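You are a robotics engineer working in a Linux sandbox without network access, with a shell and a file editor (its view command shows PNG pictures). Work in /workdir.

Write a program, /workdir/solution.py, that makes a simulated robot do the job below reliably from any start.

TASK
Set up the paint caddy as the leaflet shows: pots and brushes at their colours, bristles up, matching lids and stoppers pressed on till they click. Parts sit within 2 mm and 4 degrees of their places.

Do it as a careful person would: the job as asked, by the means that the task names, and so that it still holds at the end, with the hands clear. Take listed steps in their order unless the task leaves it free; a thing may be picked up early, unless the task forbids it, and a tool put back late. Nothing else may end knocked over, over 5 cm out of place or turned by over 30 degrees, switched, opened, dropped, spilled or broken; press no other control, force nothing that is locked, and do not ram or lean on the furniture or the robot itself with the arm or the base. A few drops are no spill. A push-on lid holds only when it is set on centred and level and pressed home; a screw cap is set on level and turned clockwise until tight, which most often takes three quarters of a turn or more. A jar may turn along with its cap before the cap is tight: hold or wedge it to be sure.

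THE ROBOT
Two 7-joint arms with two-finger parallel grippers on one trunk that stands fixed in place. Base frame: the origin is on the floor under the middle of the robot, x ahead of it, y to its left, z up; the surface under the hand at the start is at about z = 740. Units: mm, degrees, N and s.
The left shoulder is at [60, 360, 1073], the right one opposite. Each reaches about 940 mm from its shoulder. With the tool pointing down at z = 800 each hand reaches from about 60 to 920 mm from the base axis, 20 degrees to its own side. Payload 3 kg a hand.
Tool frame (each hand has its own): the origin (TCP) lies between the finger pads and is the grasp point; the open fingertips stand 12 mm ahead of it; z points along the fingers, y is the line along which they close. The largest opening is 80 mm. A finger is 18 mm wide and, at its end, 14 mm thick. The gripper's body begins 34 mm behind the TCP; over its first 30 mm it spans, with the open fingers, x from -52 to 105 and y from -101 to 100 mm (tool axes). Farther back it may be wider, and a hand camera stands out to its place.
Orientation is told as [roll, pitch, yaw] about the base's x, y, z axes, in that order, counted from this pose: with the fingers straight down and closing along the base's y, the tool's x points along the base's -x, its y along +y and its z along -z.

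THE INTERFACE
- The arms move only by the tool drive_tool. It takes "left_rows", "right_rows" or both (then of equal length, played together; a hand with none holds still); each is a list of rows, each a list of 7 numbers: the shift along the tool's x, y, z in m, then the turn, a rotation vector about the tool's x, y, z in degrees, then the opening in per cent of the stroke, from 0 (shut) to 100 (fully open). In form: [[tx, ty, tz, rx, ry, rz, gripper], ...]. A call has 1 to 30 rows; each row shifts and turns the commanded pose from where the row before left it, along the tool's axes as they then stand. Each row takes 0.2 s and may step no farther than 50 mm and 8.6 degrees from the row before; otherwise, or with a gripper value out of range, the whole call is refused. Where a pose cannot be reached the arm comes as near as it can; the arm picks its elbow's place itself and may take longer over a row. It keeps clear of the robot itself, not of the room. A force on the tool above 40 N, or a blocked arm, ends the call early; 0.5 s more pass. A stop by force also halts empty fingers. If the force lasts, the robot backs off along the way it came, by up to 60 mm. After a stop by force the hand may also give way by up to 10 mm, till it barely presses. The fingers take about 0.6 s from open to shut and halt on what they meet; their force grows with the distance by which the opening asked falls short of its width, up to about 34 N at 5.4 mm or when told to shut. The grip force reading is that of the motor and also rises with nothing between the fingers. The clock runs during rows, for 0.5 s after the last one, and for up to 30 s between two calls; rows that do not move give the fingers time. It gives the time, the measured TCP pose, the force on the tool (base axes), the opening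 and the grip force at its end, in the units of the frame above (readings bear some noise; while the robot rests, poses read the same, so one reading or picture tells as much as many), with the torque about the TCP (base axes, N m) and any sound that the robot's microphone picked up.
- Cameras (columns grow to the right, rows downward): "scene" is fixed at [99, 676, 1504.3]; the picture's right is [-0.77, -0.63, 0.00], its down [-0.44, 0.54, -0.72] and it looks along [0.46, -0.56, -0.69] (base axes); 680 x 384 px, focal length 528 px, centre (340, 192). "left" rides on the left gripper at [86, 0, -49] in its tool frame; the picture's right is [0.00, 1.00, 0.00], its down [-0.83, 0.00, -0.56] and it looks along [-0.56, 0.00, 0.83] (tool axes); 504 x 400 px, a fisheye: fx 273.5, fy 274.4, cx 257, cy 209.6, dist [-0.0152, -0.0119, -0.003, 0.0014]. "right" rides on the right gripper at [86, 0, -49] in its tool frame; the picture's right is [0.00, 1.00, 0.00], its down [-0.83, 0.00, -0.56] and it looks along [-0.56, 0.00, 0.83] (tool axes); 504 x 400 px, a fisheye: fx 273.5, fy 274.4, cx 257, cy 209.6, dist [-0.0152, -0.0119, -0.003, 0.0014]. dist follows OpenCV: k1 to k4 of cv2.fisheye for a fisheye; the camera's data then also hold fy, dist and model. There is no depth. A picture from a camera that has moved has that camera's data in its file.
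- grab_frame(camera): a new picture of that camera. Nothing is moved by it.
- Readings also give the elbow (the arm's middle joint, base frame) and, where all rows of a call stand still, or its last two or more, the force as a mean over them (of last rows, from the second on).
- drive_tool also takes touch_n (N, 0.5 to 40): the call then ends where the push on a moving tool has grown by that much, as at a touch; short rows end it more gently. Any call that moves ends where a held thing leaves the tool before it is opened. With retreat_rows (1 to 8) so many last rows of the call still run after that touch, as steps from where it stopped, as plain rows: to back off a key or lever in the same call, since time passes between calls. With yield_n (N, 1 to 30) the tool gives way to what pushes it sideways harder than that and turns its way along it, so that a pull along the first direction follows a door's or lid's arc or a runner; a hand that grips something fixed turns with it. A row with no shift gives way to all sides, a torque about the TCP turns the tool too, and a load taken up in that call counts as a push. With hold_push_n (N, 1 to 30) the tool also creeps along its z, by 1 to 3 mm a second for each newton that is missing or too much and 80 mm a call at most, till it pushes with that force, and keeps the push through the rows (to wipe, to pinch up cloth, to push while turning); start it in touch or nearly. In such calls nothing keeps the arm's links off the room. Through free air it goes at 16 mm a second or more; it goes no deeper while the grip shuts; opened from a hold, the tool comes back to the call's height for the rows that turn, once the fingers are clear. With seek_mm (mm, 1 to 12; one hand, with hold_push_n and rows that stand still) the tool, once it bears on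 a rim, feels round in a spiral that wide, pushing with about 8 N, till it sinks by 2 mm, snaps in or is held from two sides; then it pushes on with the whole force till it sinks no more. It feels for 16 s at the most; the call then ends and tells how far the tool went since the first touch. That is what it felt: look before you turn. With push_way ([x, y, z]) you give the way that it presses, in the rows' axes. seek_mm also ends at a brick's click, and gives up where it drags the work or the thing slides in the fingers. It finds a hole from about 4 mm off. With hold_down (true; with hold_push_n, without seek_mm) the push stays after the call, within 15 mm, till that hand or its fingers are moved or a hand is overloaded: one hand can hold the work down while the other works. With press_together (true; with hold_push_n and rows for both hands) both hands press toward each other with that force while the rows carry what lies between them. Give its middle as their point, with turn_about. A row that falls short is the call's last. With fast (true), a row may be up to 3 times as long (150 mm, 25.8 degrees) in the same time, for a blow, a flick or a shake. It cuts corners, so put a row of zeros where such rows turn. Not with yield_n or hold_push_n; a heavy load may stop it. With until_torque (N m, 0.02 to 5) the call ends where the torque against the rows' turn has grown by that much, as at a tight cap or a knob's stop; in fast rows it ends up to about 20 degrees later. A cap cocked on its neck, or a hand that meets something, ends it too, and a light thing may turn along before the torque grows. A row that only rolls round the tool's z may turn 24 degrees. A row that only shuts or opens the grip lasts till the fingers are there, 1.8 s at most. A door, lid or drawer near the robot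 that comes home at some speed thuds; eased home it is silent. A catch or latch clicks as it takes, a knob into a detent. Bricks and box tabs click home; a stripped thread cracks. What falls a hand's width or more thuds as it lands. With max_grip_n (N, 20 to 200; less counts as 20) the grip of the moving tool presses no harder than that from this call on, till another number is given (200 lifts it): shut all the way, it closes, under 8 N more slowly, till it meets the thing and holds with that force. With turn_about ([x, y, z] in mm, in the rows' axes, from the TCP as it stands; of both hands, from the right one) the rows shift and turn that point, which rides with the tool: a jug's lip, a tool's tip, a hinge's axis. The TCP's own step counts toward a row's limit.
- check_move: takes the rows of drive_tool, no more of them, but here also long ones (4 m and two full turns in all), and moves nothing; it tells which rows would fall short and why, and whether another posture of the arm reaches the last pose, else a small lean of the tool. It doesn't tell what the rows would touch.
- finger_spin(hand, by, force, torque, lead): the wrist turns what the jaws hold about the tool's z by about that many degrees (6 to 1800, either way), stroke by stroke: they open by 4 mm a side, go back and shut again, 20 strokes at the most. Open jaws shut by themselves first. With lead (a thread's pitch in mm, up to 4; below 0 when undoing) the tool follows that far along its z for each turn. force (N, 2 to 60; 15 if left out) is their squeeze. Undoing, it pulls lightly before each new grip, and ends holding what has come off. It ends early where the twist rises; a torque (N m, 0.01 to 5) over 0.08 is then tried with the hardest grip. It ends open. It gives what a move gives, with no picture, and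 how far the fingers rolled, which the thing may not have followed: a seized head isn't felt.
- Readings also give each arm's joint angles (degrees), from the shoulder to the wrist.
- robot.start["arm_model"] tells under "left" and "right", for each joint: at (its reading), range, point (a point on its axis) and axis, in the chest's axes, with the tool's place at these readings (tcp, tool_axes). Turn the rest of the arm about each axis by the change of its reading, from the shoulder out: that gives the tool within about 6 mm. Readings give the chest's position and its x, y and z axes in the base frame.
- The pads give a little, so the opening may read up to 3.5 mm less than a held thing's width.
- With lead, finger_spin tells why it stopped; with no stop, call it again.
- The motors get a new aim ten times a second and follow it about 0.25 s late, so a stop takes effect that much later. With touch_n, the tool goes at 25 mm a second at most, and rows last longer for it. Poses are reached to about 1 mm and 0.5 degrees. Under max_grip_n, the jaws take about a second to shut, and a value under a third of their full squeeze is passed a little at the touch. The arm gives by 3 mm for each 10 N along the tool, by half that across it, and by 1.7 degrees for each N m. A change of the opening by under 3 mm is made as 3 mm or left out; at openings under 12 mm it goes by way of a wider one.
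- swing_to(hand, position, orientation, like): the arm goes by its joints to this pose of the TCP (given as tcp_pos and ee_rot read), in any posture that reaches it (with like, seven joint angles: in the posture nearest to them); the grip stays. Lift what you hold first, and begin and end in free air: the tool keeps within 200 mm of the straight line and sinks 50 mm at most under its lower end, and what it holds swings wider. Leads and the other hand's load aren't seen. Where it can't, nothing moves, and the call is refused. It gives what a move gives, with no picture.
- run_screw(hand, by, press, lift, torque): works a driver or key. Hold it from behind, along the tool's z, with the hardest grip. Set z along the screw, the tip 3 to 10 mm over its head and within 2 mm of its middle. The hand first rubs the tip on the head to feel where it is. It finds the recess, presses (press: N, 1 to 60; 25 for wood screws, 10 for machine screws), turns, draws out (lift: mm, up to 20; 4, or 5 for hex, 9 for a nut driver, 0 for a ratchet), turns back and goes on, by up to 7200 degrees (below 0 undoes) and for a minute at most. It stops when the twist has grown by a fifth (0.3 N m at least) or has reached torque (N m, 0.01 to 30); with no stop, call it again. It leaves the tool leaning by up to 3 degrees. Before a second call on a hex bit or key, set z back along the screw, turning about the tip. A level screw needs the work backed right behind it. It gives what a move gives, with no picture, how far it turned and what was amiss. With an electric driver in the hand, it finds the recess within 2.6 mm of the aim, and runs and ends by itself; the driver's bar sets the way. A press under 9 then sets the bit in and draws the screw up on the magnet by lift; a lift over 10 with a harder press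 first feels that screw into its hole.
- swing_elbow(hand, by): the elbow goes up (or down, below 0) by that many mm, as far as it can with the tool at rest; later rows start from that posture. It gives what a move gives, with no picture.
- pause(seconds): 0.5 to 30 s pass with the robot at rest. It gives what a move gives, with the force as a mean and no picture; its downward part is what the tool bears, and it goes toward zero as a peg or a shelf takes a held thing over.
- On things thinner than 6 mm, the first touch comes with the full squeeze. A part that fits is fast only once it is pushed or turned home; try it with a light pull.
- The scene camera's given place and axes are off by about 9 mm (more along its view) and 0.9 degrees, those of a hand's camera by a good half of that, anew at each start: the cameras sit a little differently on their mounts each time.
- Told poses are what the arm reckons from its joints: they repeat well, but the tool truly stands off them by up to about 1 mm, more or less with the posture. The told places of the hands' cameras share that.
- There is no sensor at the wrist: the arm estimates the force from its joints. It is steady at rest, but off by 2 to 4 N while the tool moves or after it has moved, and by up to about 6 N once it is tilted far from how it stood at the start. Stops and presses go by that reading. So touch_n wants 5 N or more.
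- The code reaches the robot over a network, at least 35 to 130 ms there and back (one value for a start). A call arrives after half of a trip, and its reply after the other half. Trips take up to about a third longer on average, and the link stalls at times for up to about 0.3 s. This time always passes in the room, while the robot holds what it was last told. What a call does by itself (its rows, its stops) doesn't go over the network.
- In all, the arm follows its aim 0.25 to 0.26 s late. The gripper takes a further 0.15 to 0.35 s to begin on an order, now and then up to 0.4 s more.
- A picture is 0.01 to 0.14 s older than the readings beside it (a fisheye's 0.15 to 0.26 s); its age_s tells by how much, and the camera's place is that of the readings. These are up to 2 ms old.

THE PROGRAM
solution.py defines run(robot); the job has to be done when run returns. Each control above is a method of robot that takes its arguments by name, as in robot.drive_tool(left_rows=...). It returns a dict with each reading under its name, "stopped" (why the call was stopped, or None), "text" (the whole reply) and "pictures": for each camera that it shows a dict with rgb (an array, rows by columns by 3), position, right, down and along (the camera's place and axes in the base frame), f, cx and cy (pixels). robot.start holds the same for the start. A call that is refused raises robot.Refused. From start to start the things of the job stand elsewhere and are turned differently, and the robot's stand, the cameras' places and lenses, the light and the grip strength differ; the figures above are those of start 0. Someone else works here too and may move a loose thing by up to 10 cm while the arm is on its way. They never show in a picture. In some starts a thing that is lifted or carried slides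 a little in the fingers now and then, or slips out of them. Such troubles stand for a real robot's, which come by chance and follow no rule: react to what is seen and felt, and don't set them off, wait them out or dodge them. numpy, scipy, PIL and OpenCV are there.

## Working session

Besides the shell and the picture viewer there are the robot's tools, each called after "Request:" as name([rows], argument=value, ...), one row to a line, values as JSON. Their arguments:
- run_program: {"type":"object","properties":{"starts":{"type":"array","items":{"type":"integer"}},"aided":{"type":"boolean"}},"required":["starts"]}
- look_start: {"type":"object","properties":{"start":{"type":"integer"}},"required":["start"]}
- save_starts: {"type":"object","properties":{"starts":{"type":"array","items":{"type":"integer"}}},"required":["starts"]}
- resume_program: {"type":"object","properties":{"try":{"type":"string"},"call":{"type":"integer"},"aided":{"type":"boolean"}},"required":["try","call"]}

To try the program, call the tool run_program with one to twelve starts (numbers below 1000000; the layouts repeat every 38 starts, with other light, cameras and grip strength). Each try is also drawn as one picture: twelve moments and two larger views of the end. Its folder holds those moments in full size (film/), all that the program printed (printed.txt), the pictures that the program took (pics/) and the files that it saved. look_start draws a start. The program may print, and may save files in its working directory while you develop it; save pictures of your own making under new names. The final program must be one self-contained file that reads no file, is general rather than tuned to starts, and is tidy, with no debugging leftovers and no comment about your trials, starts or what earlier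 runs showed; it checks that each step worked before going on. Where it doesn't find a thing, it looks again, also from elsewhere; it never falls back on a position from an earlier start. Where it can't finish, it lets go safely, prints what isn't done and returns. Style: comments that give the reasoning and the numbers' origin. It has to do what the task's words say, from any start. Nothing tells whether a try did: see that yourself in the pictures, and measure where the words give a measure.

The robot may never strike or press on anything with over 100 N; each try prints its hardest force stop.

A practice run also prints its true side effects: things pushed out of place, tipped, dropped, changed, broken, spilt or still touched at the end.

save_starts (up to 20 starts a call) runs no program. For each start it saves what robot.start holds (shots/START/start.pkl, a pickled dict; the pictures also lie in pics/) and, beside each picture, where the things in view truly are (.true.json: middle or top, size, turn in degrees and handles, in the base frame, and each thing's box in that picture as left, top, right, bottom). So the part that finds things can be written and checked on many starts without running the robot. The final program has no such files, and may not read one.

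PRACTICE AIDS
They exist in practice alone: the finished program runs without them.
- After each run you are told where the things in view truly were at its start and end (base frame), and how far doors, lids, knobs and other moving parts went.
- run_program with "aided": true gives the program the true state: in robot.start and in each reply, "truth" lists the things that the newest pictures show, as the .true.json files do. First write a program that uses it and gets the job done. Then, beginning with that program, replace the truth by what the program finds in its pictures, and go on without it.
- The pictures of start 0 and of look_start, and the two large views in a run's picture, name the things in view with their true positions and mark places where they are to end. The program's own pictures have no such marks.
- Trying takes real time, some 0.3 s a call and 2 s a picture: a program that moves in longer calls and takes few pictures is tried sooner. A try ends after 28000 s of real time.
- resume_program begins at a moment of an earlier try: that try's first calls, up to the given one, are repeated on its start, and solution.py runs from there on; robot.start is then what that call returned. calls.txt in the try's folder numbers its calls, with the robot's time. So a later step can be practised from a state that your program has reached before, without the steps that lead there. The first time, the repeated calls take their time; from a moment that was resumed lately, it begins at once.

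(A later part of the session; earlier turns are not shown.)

View /workdir/v/s0_scene.png

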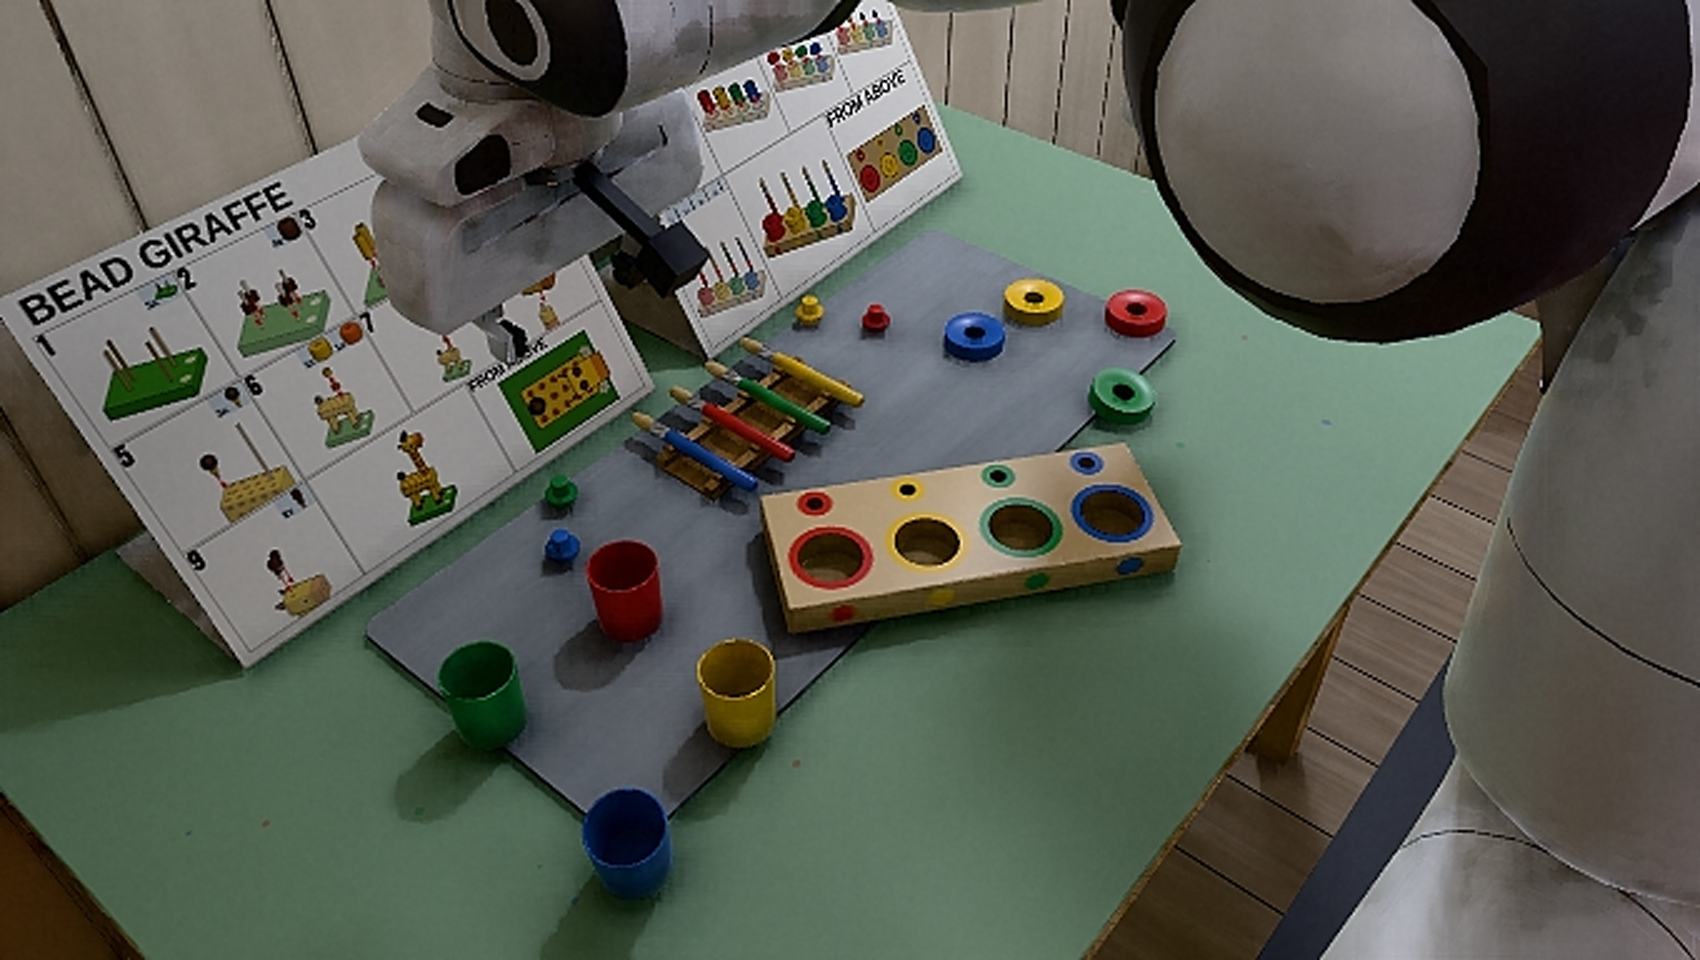

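View /workdir/v/m0.png

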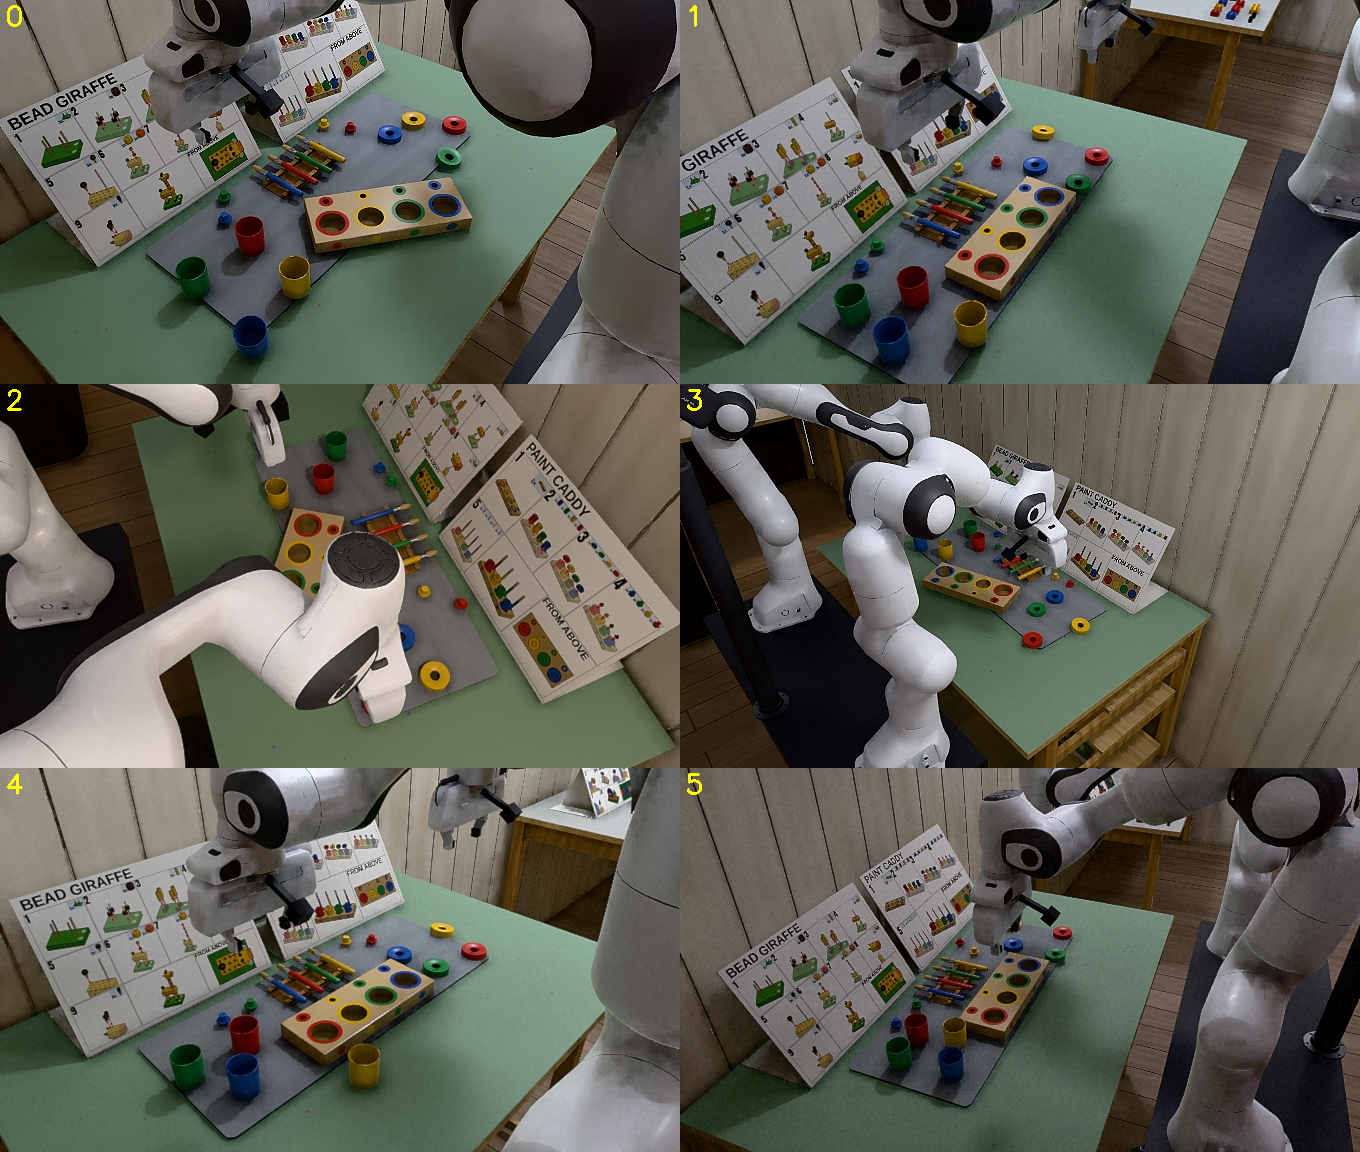

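```bash
cd /workdir; cat > dev/stats.py <<'E'
import json,numpy as np,pickle
def truth(i):
    T={}
    for c in ('scene','left','right'):
        for t in json.load(open(f'/workdir/shots/{i}/pics/000_{c}.true.json'))['things']:
            T[(t['name'],tuple(t['centre']))]=t
    return list(T.values())
if __name__=='__main__':
  names=set()
  for i in range(38):
    T=truth(i)
    for t in T: names.add((t['name'],tuple(t['size'])))
    def f(n): return ' '.join('(%d,%d,%d%s)'%(*t['centre'],(' t%d'%t['tilt']) if t['tilt'] not in(0,90) else '') for t in T if t['name']==n)
    c=[t for t in T if t['name']=='paint caddy'][0]
    b=[t for t in T if t['name']=='chubby brush']
    print(i,'C',c['centre'],c['yaw'],c['tilt'],'B',[t['yaw'] for t in b][:1],f('chubby brush'))
    print('   P',f('non-spill pot'),'L',f('funnel lid'),'S',f('pot stopper'))
  print(names)
E
python3 dev/stats.py
```

```text
0 C [503.0, 55.0, 761.0] -127.0 2 B [-90.0] (739,78,764) (739,-14,764) (739,32,764) (739,124,764)
   P (655,277,775) (525,294,775) (660,406,775) (498,422,772 t9) L (556,-295,753) (643,-249,753) (502,-180,752 t10) (655,-167,753) S (742,-127,758) (800,-97,758) (793,224,758)
1 C [580.0, 105.0, 761.0] -90.0 0 B [-90.0] (739,128,764) (739,36,764) (739,82,764) (739,174,764)
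   P (655,327,775) (525,342,775) (720,408,775) (616,429,775) L (545,-223,753) (708,-257,753 t12) (539,-105,753) (655,-117,753) S (741,-85,758) (806,-19,758) (798,266,758)
2 C [518.0, 195.0, 761.0] -124.0 0 B [-90.0] (739,228,764) (739,136,764) (739,182,764) (739,274,764)
   P (647,410,775) (531,407,775) (712,496,775) (552,578,773 t12) L (559,-122,753) (683,-115,753) (565,-17,753) (655,-17,753) S (805,5,758) (745,60,758) (803,360,758)
3 C [527.0, 54.0, 761.0] 112.0 0 B [-92.0] (747,72,764) (745,-20,764) (746,26,764) (748,118,764)
   P (701,240,775) (579,276,775) (733,332,775) (537,379,775) L (514,-267,753) (669,-315,753 t10) (620,-170,753) (709,-162,753) S (795,-146,758) (786,-85,758) (756,194,758)
4 C [580.0, 105.0, 761.0] -90.0 0 B [-90.0] (739,128,764) (739,36,764) (739,82,764) (739,174,764)
   P (655,327,775) (457,230,769) (660,439,775) (575,388,775) L (544,-233,753) (657,-266,752 t9) (565,-117,753) (656,-101,753) S (745,-105,758) (783,-57,758) (745,250,758)
5 C [580.0, 105.0, 761.0] -90.0 0 B [-90.0] (739,128,764) (739,36,764) (739,82,764) (739,174,764)
   P (709,328,775) (620,310,775) (703,412,775) (582,398,775) L (543,-235,753) (702,-221,753) (524,-113,753) (655,-117,753) S (807,-70,758) (745,-40,758) (773,228,758)
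6 C [485.0, 31.0, 760.0] 130.0 2 B [-91.0] (740,27,764) (739,-65,764) (739,-19,764) (740,73,764)
   P (658,227,775) (568,250,775) (671,329,775) (544,347,775) L (510,-347,751 t8) (651,-307,753) (502,-221,753 t11) (653,-217,753) S (723,-215,758) (709,-149,758) (774,151,758)
7 C [630.0, 155.0, 761.0] -90.0 0 B [-90.0] (789,178,764) (789,86,764) (789,132,764) (789,224,764)
   P (705,377,775) (600,357,775) (735,509,775) (649,461,775) L (658,-177,753) (750,-170,753) (577,-74,753) (705,-67,753) S (850,-1,758) (769,23,758) (841,279,758)
8 C [580.0, 155.0, 761.0] -90.0 0 B [-90.0] (739,178,764) (739,86,764) (739,132,764) (739,224,764)
   P (636,358,775) (548,392,775) (678,461,775) (513,506,775) L (565,-157,753) (657,-218,752 t9) (565,-67,753) (671,-65,753) S (832,-57,751 t115) (743,-13,758) (791,284,758)
9 C [535.0, 185.0, 760.0] -167.0 2 B [-90.0] (787,181,764) (787,89,764) (787,135,764) (787,227,764)
   P (701,369,775) (567,399,775) (685,489,775) (594,487,775) L (556,-144,753 t12) (688,-168,753) (462,13,747) (704,-64,753) S (805,-24,758) (747,21,758) (821,282,758)
10 C [630.0, 5.0, 761.0] -90.0 0 B [-90.0] (789,28,764) (789,-64,764) (789,-18,764) (789,74,764)
   P (705,227,775) (565,233,775) (712,344,775) (574,310,775) L (591,-355,753 t12) (685,-350,753) (573,-209,753) (705,-217,753) S (851,-191,758) (755,-139,758) (811,204,758)
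11 C [643.0, 5.0, 761.0] -91.0 0 B [-91.0] (803,26,764) (802,-66,764) (802,-20,764) (803,72,764)
   P (721,226,775) (513,233,769) (707,312,775) (631,349,775) L (617,-369,752 t8) (725,-343,753) (577,-198,753) (716,-218,753) S (819,-171,758) (765,-149,758) (810,148,758)
12 C [580.0, 105.0, 761.0] -90.0 0 B [-90.0] (739,128,764) (739,36,764) (739,82,764) (739,174,764)
   P (655,327,775) (586,331,775) (671,430,775) (576,454,775) L (534,-258,752 t10) (675,-204,753) (521,-125,753) (655,-117,753) S (745,-105,758) (710,-52,758) (795,228,758)
13 C [574.0, 114.0, 761.0] -64.0 0 B [-90.0] (789,128,764) (789,36,764) (789,82,764) (789,174,764)
   P (705,327,775) (624,349,775) (766,448,775) (583,454,775) L (583,-244,753 t12) (734,-246,753) (596,-126,753) (705,-117,753) S (838,-107,758) (795,-40,758) (835,258,758)
14 C [633.0, 106.0, 761.0] -89.0 0 B [-89.0] (792,132,764) (794,40,764) (793,86,764) (791,178,764)
   P (704,329,775) (617,342,775) (702,419,775) (592,450,775) L (575,-197,753) (680,-246,753) (562,-100,753 t11) (712,-115,753) S (856,-65,758) (729,-19,758) (750,267,758)
15 C [473.0, 245.0, 760.0] -14.0 2 B [-90.0] (739,228,764) (739,136,764) (739,182,764) (739,274,764)
   P (655,427,775) (433,416,769) (703,519,775) (606,521,775) L (536,-116,753) (699,-93,753) (495,-34,751 t8) (644,6,753) S (745,-5,758) (720,40,758) (745,350,758)
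16 C [470.0, 154.0, 760.0] 1.0 2 B [-90.0] (739,178,764) (739,86,764) (739,132,764) (739,224,764)
   P (655,377,775) (530,342,775) (693,479,775) (529,473,775) L (564,-180,753) (704,-136,753) (542,-93,753) (671,-50,753) S (765,-58,758) (745,10,758) (749,320,758)
17 C [581.0, 186.0, 760.0] -170.0 2 B [-89.0] (838,189,764) (839,97,764) (838,143,764) (837,235,764)
   P (741,337,775) (617,384,775) (791,500,775) (703,505,775) L (654,-157,753) (810,-143,753) (637,-12,753) (753,5,753) S (847,-44,758) (846,21,758) (841,311,758)
18 C [542.0, 130.0, 760.0] -168.0 2 B [-90.0] (794,121,764) (794,29,764) (794,75,764) (795,167,764)
   P (711,321,775) (550,317,773 t10) (744,412,775) (582,428,775) L (569,-269,751 t7) (711,-258,753) (491,-38,747) (698,-80,753) S (801,-99,758) (794,-26,758) (830,219,758)
19 C [630.0, 155.0, 761.0] -90.0 0 B [-90.0] (789,178,764) (789,86,764) (789,132,764) (789,224,764)
   P (689,359,775) (615,377,775) (712,503,775) (595,446,775) L (572,-207,751 t8) (739,-169,753) (586,-75,753) (705,-67,753) S (854,-52,758) (763,18,758) (882,269,753 t103)
20 C [580.0, 55.0, 761.0] -90.0 0 B [-90.0] (739,78,764) (739,-14,764) (739,32,764) (739,124,764)
   P (667,254,775) (515,268,775) (655,432,773 t10) (508,419,773 t13) L (550,-284,753) (709,-280,753) (565,-167,753) (655,-167,753) S (762,-132,758) (807,-63,758) (759,226,758)
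21 C [584.0, 153.0, 761.0] -91.0 0 B [-91.0] (744,175,764) (743,83,764) (743,129,764) (744,221,764)
   P (661,375,775) (584,365,775) (650,476,775) (541,487,775) L (525,-175,753) (694,-170,753) (570,-47,753) (657,-69,753) S (736,-40,758) (769,26,758) (803,257,758)
22 C [487.0, 208.0, 760.0] -58.0 2 B [-90.0] (739,228,764) (739,136,764) (739,182,764) (739,274,764)
   P (655,427,775) (540,434,775) (671,582,772 t10) (499,516,773 t12) L (506,-100,753 t11) (635,-98,753) (489,-17,751 t7) (655,-17,753) S (745,-5,758) (689,80,758) (710,337,758)
23 C [529.0, 95.0, 761.0] -88.0 0 B [-90.0] (739,128,764) (739,36,764) (739,82,764) (739,174,764)
   P (655,327,775) (394,249,769) (616,416,775) (512,414,775) L (501,-246,751 t7) (652,-238,753) (404,-123,747) (645,-91,753) S (773,-85,758) (769,-35,758) (730,224,758)
24 C [597.0, -3.0, 761.0] 84.0 0 B [-90.0] (789,28,764) (789,-64,764) (789,-18,764) (789,74,764)
   P (705,227,775) (615,227,775) (670,383,772 t9) (569,340,775) L (620,-329,753) (734,-359,753 t11) (615,-217,753) (696,-211,753) S (843,-207,758) (841,-154,758) (849,196,758)
25 C [534.0, 2.0, 760.0] 135.0 2 B [-90.0] (789,27,764) (788,-65,764) (789,-19,764) (789,73,764)
   P (706,227,775) (579,229,775) (685,363,775) (599,380,773 t11) L (612,-307,753) (764,-334,753) (613,-217,753) (703,-217,753) S (793,-206,758) (816,-131,758) (848,120,758)
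26 C [491.0, 85.0, 760.0] -39.0 2 B [-90.0] (739,78,764) (739,-14,764) (739,32,764) (739,124,764)
   P (655,277,775) (512,293,775) (686,424,774 t14) (575,406,775) L (494,-263,751 t8) (650,-300,753) (515,-183,753) (655,-167,753) S (772,-164,758) (772,-65,758) (783,178,758)
27 C [505.0, 130.0, 760.0] 92.0 5 B [-90.0] (742,136,764) (742,44,764) (742,90,764) (742,182,764)
   P (643,292,775) (568,334,775) (628,470,775) (538,436,775) L (524,-256,751 t7) (693,-217,753) (511,-112,753 t12) (658,-110,753) S (779,-80,758) (713,-45,758) (805,250,758)
28 C [630.0, 9.0, 761.0] -89.0 0 B [-89.0] (789,34,764) (790,-58,764) (789,-12,764) (788,80,764)
   P (735,224,775) (484,104,769) (710,334,775) (612,363,775) L (582,-358,751 t8) (750,-332,753) (561,-216,753 t12) (708,-212,753) S (797,-199,758) (855,-150,758) (786,145,758)
29 C [519.0, 48.0, 760.0] 39.0 2 B [-90.0] (789,78,764) (789,-14,764) (789,32,764) (789,124,764)
   P (689,261,775) (538,301,772 t8) (678,395,775) (588,425,774 t14) L (562,-255,753) (682,-258,753) (568,-156,753) (735,-148,753) S (795,-155,758) (781,-72,758) (801,223,758)
30 C [580.0, 55.0, 761.0] -90.0 0 B [-90.0] (739,78,764) (739,-14,764) (739,32,764) (739,124,764)
   P (655,277,775) (548,301,775) (620,400,775) (534,424,774 t15) L (520,-278,753) (668,-290,753) (580,-175,753) (655,-167,753) S (745,-155,758) (767,-97,758) (694,189,758)
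31 C [567.0, 98.0, 761.0] -112.0 0 B [-90.0] (789,128,764) (789,36,764) (789,82,764) (789,174,764)
   P (705,327,775) (561,341,775) (705,417,775) (588,447,775) L (568,-261,751 t7) (659,-263,752 t10) (612,-132,753) (705,-117,753) S (817,-97,758) (773,-19,758) (795,250,758)
32 C [538.0, 87.0, 760.0] -6.0 2 B [-90.0] (791,86,764) (792,-6,764) (792,40,764) (791,132,764)
   P (683,227,775) (542,300,772 t9) (749,390,775) (579,405,775) L (590,-276,753) (772,-278,753) (618,-160,753) (708,-159,753) S (798,-147,758) (822,-80,758) (819,195,758)
33 C [580.0, 105.0, 761.0] -90.0 0 B [-90.0] (739,128,764) (739,36,764) (739,82,764) (739,174,764)
   P (655,327,775) (494,337,773 t10) (655,417,775) (565,417,775) L (543,-263,752 t9) (672,-212,753) (406,-69,747) (655,-117,753) S (690,-38,758) (768,-23,758) (697,233,758)
34 C [492.0, 111.0, 760.0] 12.0 2 B [-90.0] (739,128,764) (739,36,764) (739,82,764) (739,174,764)
   P (687,295,775) (597,339,775) (640,439,775) (565,417,775) L (547,-239,753) (647,-251,753) (565,-117,753) (655,-117,753) S (787,-84,758) (745,-40,758) (715,225,758)
35 C [479.0, 137.0, 760.0] 136.0 2 B [-90.0] (739,178,764) (739,86,764) (739,132,764) (739,224,764)
   P (655,377,775) (531,358,775) (695,480,775) (490,459,772 t9) L (528,-206,752 t9) (658,-210,753 t10) (520,-80,753) (655,-67,753) S (802,-55,758) (768,23,758) (745,300,758)
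36 C [630.0, 205.0, 761.0] -90.0 0 B [-90.0] (789,228,764) (789,136,764) (789,182,764) (789,274,764)
   P (705,427,775) (562,430,775) (731,506,775) (594,547,775) L (611,-136,753) (741,-114,753) (508,26,747) (705,-17,753) S (795,-5,758) (807,53,758) (829,363,758)
37 C [580.0, 55.0, 761.0] -90.0 0 B [-90.0] (739,78,764) (739,-14,764) (739,32,764) (739,124,764)
   P (655,277,775) (489,287,772 t9) (717,385,775) (571,407,775) L (596,-300,753) (693,-297,753) (498,-192,752 t9) (675,-169,753) S (766,-149,758) (745,-90,758) (745,200,758)
{('pot stopper', (27.0, 27.0, 24.0)), ('paint caddy', (310.0, 120.0, 30.0)), ('non-spill pot', (52.0, 52.0, 58.0)), ('chubby brush', (13.0, 13.0, 143.0)), ('funnel lid', (58.0, 58.0, 15.0))}
```

View /workdir/v/m6.png

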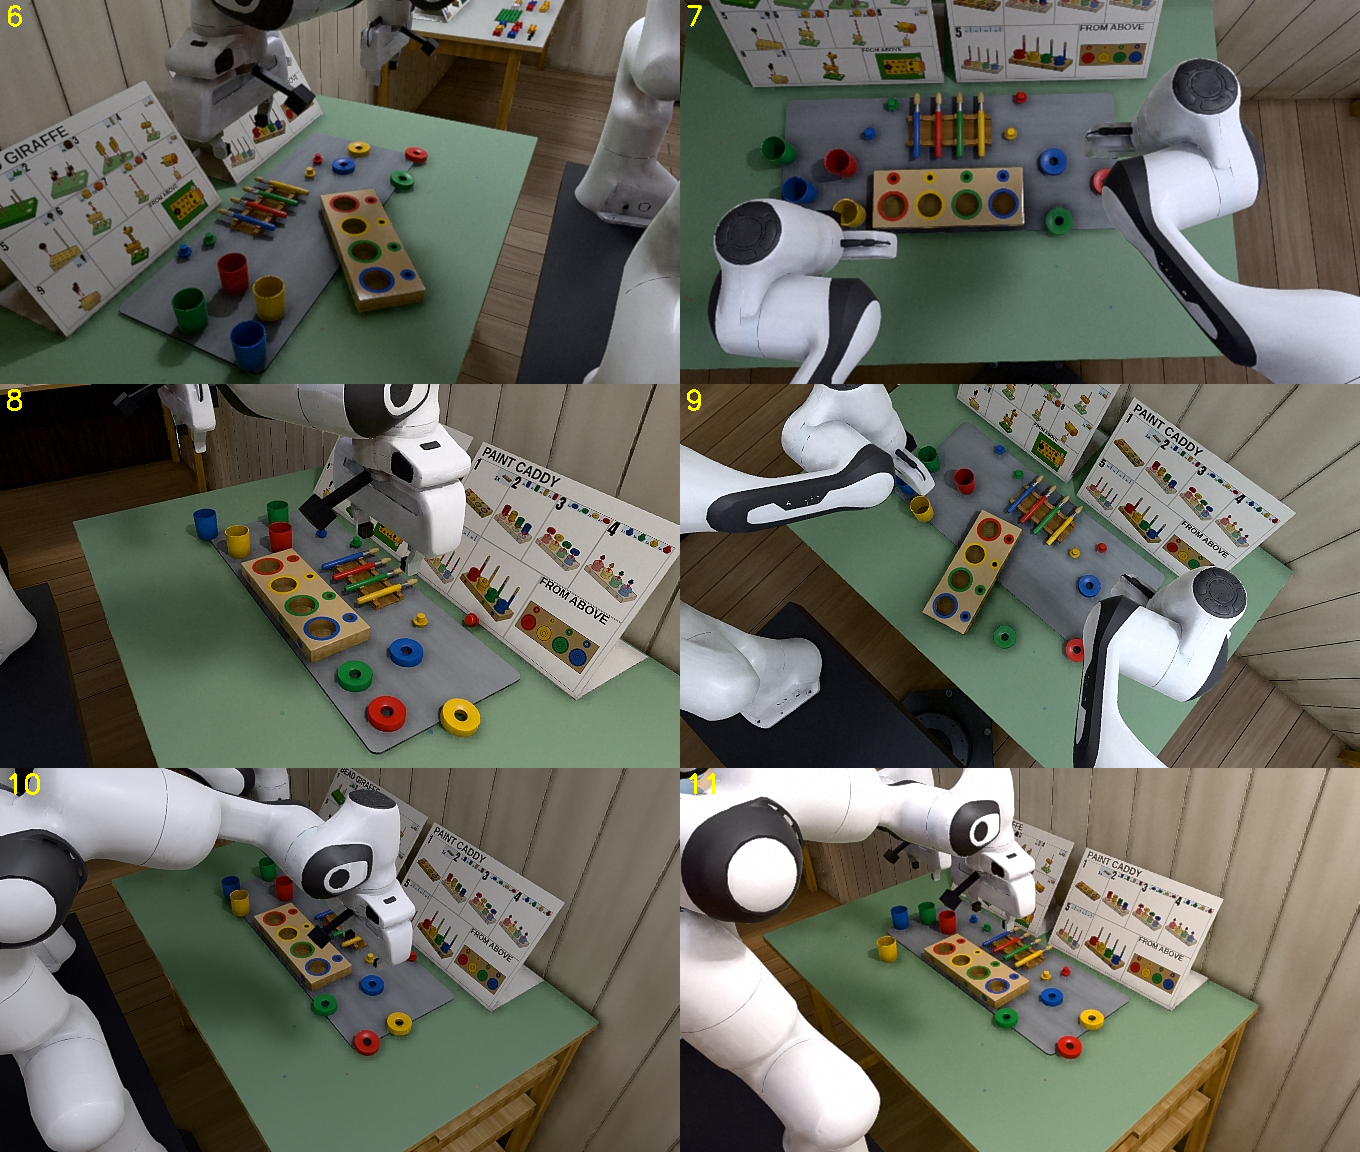

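View /workdir/v/m18.png

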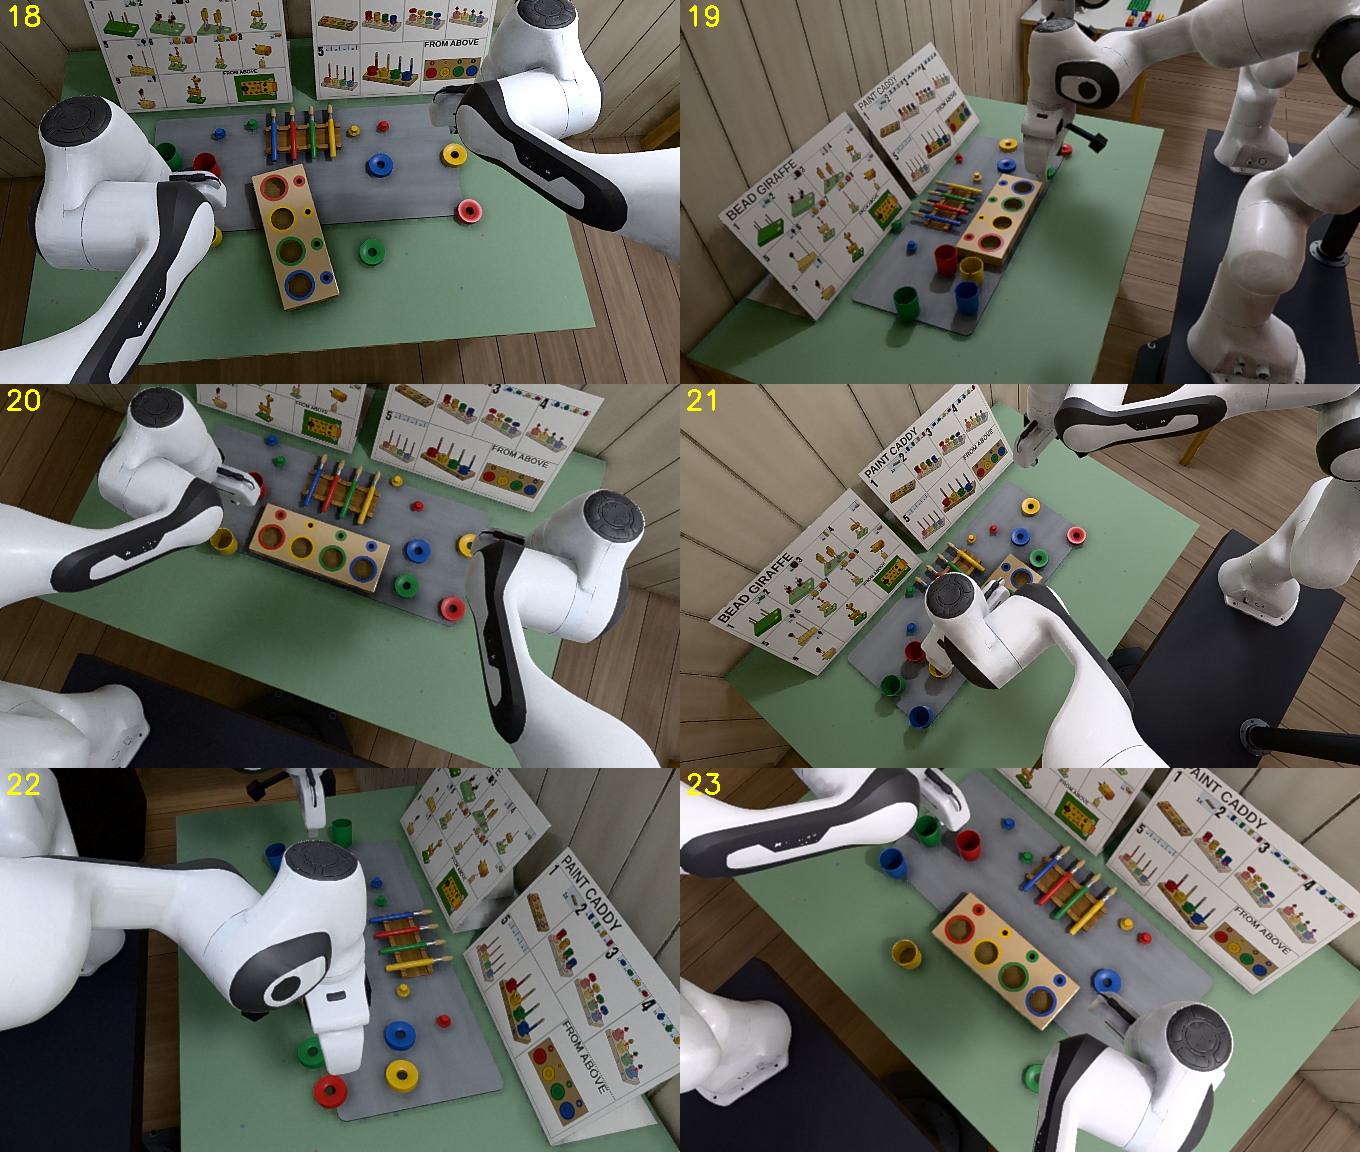

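```bash
cd /workdir; cat > dev/base.py <<'E'
import numpy as np, cv2, pickle, time
from scipy.spatial.transform import Rotation as Rot
R0=np.diag([-1.,1,-1])
def rpy(r,p,y): return Rot.from_euler('xyz',[r,p,y],degrees=True).as_matrix()@R0
class Bot:
    def __init__(s,robot):
        s.r=robot; s.last=robot.start; s.g={'left':100,'right':100}; s.n=0
    def pose(s,h):
        return np.array(s.last[h+'_tcp_pos'],float), rpy(*s.last[h+'_ee_rot'])
    def rows(s,h,p,R,step=40,ang=8,g=None,start=None):
        p0,Ra=start or s.pose(h); p=np.array(p,float)
        rv=Rot.from_matrix(Ra.T@R).as_rotvec()
        n=max(1,int(np.ceil(max(np.linalg.norm(p-p0)/step,np.degrees(np.linalg.norm(rv))/ang))))
        out=[]
        for i in range(n):
            Ri=Ra@Rot.from_rotvec(rv*i/n).as_matrix()
            out.append([*(Ri.T@(p-p0)/n/1000),*np.degrees(rv/n),s.g[h] if g is None else g])
        return [[float(x) for x in r] for r in out]
    def drive(s,h,rows,**k):
        s.last=s.r.drive_tool(**{h+'_rows':rows},**k); return s.last
    def move(s,h,p,R,step=40,g=None,**k):
        if g is not None: s.g[h]=g
        rows=s.rows(h,p,R,step)
        for i in range(0,len(rows),30): s.drive(h,rows[i:i+30],**k)
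        q,Q=s.pose(h)
        print(h,'to',np.round(p,1),'at',q,s.last[h+'_ee_rot'],'F',s.last[h+'_force'],s.last['stopped'],'t',s.last['clock'])
    def grip(s,h,g,**k):
        s.g[h]=g; s.drive(h,[[0,0,0,0,0,0,g]],**k)
        print(h,'grip',g,s.last[h+'_width'],s.last[h+'_gripper_force'],s.last['stopped'])
    def snap(s,h,name):
        r=s.r.grab_frame(camera=h)
        pic=r['pictures'][h]
        pickle.dump(r,open(f'{name}.pkl','wb'))
        return r
E
cat > dev/e1.py <<'E'
def run(robot):
    b=Bot(robot)
    b.move('right',[700,-130,1000],rpy(0,-25,0))
    print(b.last.keys()); print(b.last['text']); print(b.last['pictures'].keys())
    r=b.snap('right','leaf1'); print(r.keys()); print(r['text'])
    b.move('right',[790,-130,960],rpy(0,-25,0)); b.snap('right','leaf2')
    b.move('right',[790,-30,960],rpy(0,-25,0)); b.snap('right','leaf3')
    b.move('right',[790,-220,960],rpy(0,-25,0)); b.snap('right','leaf4')
    b.move('right',[742,-127,830],rpy(0,0,0)); b.snap('right','stop1')
    b.move('right',[655,-167,830],rpy(0,0,0)); b.snap('right','lid1')
    b.move('right',[600,-167,790],rpy(0,-20,0)); b.snap('right','lid2')
    b.move('right',[739,32,850],rpy(0,0,0)); b.snap('right','brush1')
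    b.move('right',[503,55,880],rpy(0,0,0)); b.snap('right','caddy1')
    b.move('right',[500,-250,1000],rpy(0,0,0))
    b.move('left',[655,277,860],rpy(0,0,0)); b.snap('left','pot1')
    b.move('left',[793,224,830],rpy(0,0,0)); b.snap('left','stop2')
    b.move('left',[600,300,1000],rpy(0,0,0))
E
cat dev/base.py dev/e1.py > solution.py
```

```text
(no output)
```

Request:
run_program(starts=[0], aided=true)

```text
start 0: the program ran to its end; ended at 24 s after 24 calls; force stops 0; side effects: none; picture: runs/004_start0/film.png
truly, at the start (base frame, mm): paint caddy middle [503.0, 55.0, 761.0], turned -127.0 degrees; non-spill pot middle [655.0, 277.0, 775.0], turned -90.0 degrees; chubby brush middle [739.0, 78.0, 764.0], turned -90.0 degrees; non-spill pot middle [525.0, 294.0, 775.0], turned -76.0 degrees; chubby brush middle [739.0, -14.0, 764.0], turned -90.0 degrees; non-spill pot middle [660.0, 406.0, 775.0], turned 140.0 degrees; chubby brush middle [739.0, 32.0, 764.0], turned -90.0 degrees; non-spill pot middle [498.0, 422.0, 772.0], turned 170.0 degrees; chubby brush middle [739.0, 124.0, 764.0], turned -90.0 degrees; funnel lid middle [556.0, -295.0, 753.0], turned 127.0 degrees; pot stopper middle [742.0, -127.0, 758.0], turned -177.0 degrees; funnel lid middle [643.0, -249.0, 753.0], turned 177.0 degrees; pot stopper middle [800.0, -97.0, 758.0], turned 59.0 degrees; funnel lid middle [502.0, -180.0, 752.0], turned 86.0 degrees; pot stopper middle [793.0, 224.0, 758.0], turned 104.0 degrees; funnel lid middle [655.0, -167.0, 753.0], turned 0.0 degrees
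truly, at the end (base frame, mm): paint caddy middle [503.0, 55.0, 761.0], turned -127.0 degrees; non-spill pot middle [655.0, 277.0, 775.0], turned -90.0 degrees; chubby brush middle [739.0, 78.0, 764.0], turned -90.0 degrees; non-spill pot middle [525.0, 294.0, 775.0], turned -76.0 degrees; chubby brush middle [739.0, -14.0, 764.0], turned -90.0 degrees; non-spill pot middle [660.0, 406.0, 775.0], turned 140.0 degrees; chubby brush middle [739.0, 32.0, 764.0], turned -90.0 degrees; non-spill pot middle [498.0, 422.0, 772.0], turned 170.0 degrees; chubby brush middle [739.0, 124.0, 764.0], turned -90.0 degrees; funnel lid middle [556.0, -295.0, 753.0], turned 127.0 degrees; pot stopper middle [742.0, -127.0, 758.0], turned -177.0 degrees; funnel lid middle [643.0, -249.0, 753.0], turned 177.0 degrees; pot stopper middle [800.0, -97.0, 758.0], turned 59.0 degrees; funnel lid middle [502.0, -180.0, 752.0], turned 86.0 degrees; pot stopper middle [793.0, 224.0, 758.0], turned 104.0 degrees; funnel lid middle [655.0, -167.0, 753.0], turned 0.0 degrees
] at [ 699.7 -129.4  999.5] [-0.3, -24.7, 0.1] F [-1.4, 0.7, 1.0] None t 1.8
dict_keys(['stopped', 'text', 'clock', 'left_tcp_pos', 'left_ee_rot', 'left_force', 'left_wrist_torque', 'left_width', 'left_gripper_force', 'left_joint angles', 'left_elbow', 'right_tcp_pos', 'right_ee_rot', 'right_force', 'right_wrist_torque', 'right_width', 'right_gripper_force', 'right_joint angles', 'right_elbow', "right joints allow a turn about the tool's z of", 'chest position', 'chest axes', 'truth', 'pictures'])
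clock: 1.8
left_tcp_pos: [628.1, 297.1, 1062.6]
left_ee_rot: [0.0, -0.1, 0.0]
left_force: [-0.2, 0.1, 0.3]
left_wrist_torque: [-0.12, -0.05, 0.05]
left_width: 80.0
left_gripper_force: 0.0
left_joint angles: [3.6, 4.5, 2.8, 114.2, -0.3, 61.2, 6.5]
left_elbow: [167.0, 349.0, 1382.1]
right_tcp_pos: [699.7, -129.4, 999.5]
right_ee_rot: [-0.3, -24.7, 0.1]
right_force: [-1.4, 0.7, 1.0]
right_wrist_torque: [-0.14, -0.05, -0.06]
right_width: 80.0
right_gripper_force: 0.0
right_joint angles: [15.4, 18.2, 5.0, 112.7, -22.0, 27.5, 37.5]
right_elbow: [228.9, -306.0, 1347.1]
right joints allow a turn about the tool's z of: [130.0, -270.0]
chest position: [-0.3, -0.1, 1072.9]
chest axes: [[1.0, 0.0, 0.0002], [0.0, 1.0, 0.0001], [-0.0002, -0.0001, 1.0]]
dict_keys([])
dict_keys(['stopped', 'text', 'taken', 'truth', 'pictures'])
taken
right to [ 790 -130  960] at [ 790.4 -130.4  960.9] [0.3, -25.1, -0.1] F [-0.7, 0.7, 0.0] None t 3.3
right to [790 -30 960] at [790.1 -30.4 960.5] [0.1, -25.1, -0.2] F [-0.2, 0.3, 0.8] None t 4.7
right to [ 790 -220  960] at [ 789.8 -218.7  960. ] [0.0, -25.1, 0.3] F [-0.4, 0.3, 0.4] None t 6.4
right to [ 742 -127  830] at [ 743.3 -127.3  829.1] [-0.3, -0.1, 0.1] F [1.1, 0.5, -0.4] None t 8.3
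right to [ 655 -167  830] at [ 654.4 -166.9  830.9] [0.2, -0.2, 0.0] F [-0.4, -0.2, -0.1] None t 9.7
right to [ 600 -167  790] at [ 600.2 -166.7  790.1] [0.0, -19.7, -0.2] F [0.2, 2.4, 0.9] None t 11.2
right to [739  32 850] at [738.6  32.1 849.4] [-0.3, 0.1, 0.1] F [0.0, 0.1, -0.5] None t 13.5
right to [503  55 880] at [502.8  54.4 879.9] [0.3, -0.4, -0.1] F [-0.2, 0.2, -0.6] None t 15.6
right to [ 500 -250 1000] at [ 500.4 -249.8  999.7] [0.3, 0.1, 0.1] F [0.3, 0.6, -1.5] None t 18.1
left to [655 277 860] at [655.  276.6 859.8] [0.0, 0.0, 0.0] F [0.8, -0.5, 0.3] None t 20.1
left to [793 224 830] at [793.5 224.1 830.7] [0.0, 0.2, 0.0] F [-0.4, 0.3, 0.6] None t 21.7
left to [ 600  300 1000] at [599.1 299.7 999.1] [-0.1, -0.3, 0.0] F [0.0, 0.5, 0.2] None t 24.0
```

```bash
cd /workdir; ls runs/004_start0 runs/004_start0/*/ | head -80; cat > dev/show.py <<'E'
import sys,pickle,cv2,numpy as np
# usage: show.py out scale cols files...
out,sc,cols=sys.argv[1],float(sys.argv[2]),int(sys.argv[3])
ims=[]
for f in sys.argv[4:]:
    if f.endswith('.pkl'):
        r=pickle.load(open(f,'rb')); 
        im=(list(r['pictures'].values())[0]['rgb'] if 'pictures' in r else r['rgb'])[...,::-1]
    else: im=cv2.imread(f)
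    im=cv2.resize(im,None,fx=sc,fy=sc,interpolation=cv2.INTER_CUBIC if sc>=1 else cv2.INTER_AREA)
    cv2.putText(im,f.split('/')[-1][:-4],(4,16),0,0.55,(0,255,255),1)
    ims.append(im)
H=max(i.shape[0] for i in ims);W=max(i.shape[1] for i in ims)
ims=[cv2.copyMakeBorder(i,0,H-i.shape[0],0,W-i.shape[1],0) for i in ims]
while len(ims)%cols: ims.append(np.zeros_like(ims[0]))
cv2.imwrite('/workdir/v/'+out+'.png',np.vstack([np.hstack(ims[i:i+cols]) for i in range(0,len(ims),cols)]))
E
D=$(dirname $(find runs/004_start0 -name leaf1.pkl)); python3 dev/show.py a 1.8 2 $D/leaf[1-4].pkl;  python3 dev/show.py b 1.5 2 $D/{stop1,lid1,lid2,brush1,caddy1,pot1}.pkl
```

```text
runs/004_start0:
brush1.pkl
caddy1.pkl
calls.txt
film
film.png
leaf1.pkl
leaf2.pkl
leaf3.pkl
leaf4.pkl
lid1.pkl
lid2.pkl
pics
pot1.pkl
printed.txt
solution.py
stop1.pkl
stop2.pkl

runs/004_start0/film/:
00_0s.png
01_0s.png
02_6s.png
03_6s.png
04_6s.png
05_13s.png
06_13s.png
07_20s.png
08_20s.png
09_20s.png
10_24s.png
11_24s.png

runs/004_start0/pics/:
000_left.json
000_left.png
000_right.json
000_right.png
000_scene.json
000_scene.png
002_right.json
002_right.png
004_right.json
004_right.png
006_right.json
006_right.png
009_right.json
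009_right.png
011_right.json
011_right.png
013_right.json
013_right.png
015_right.json
015_right.png
018_right.json
018_right.png
020_right.json
020_right.png
024_left.json
024_left.png
026_left.json
026_left.png
```

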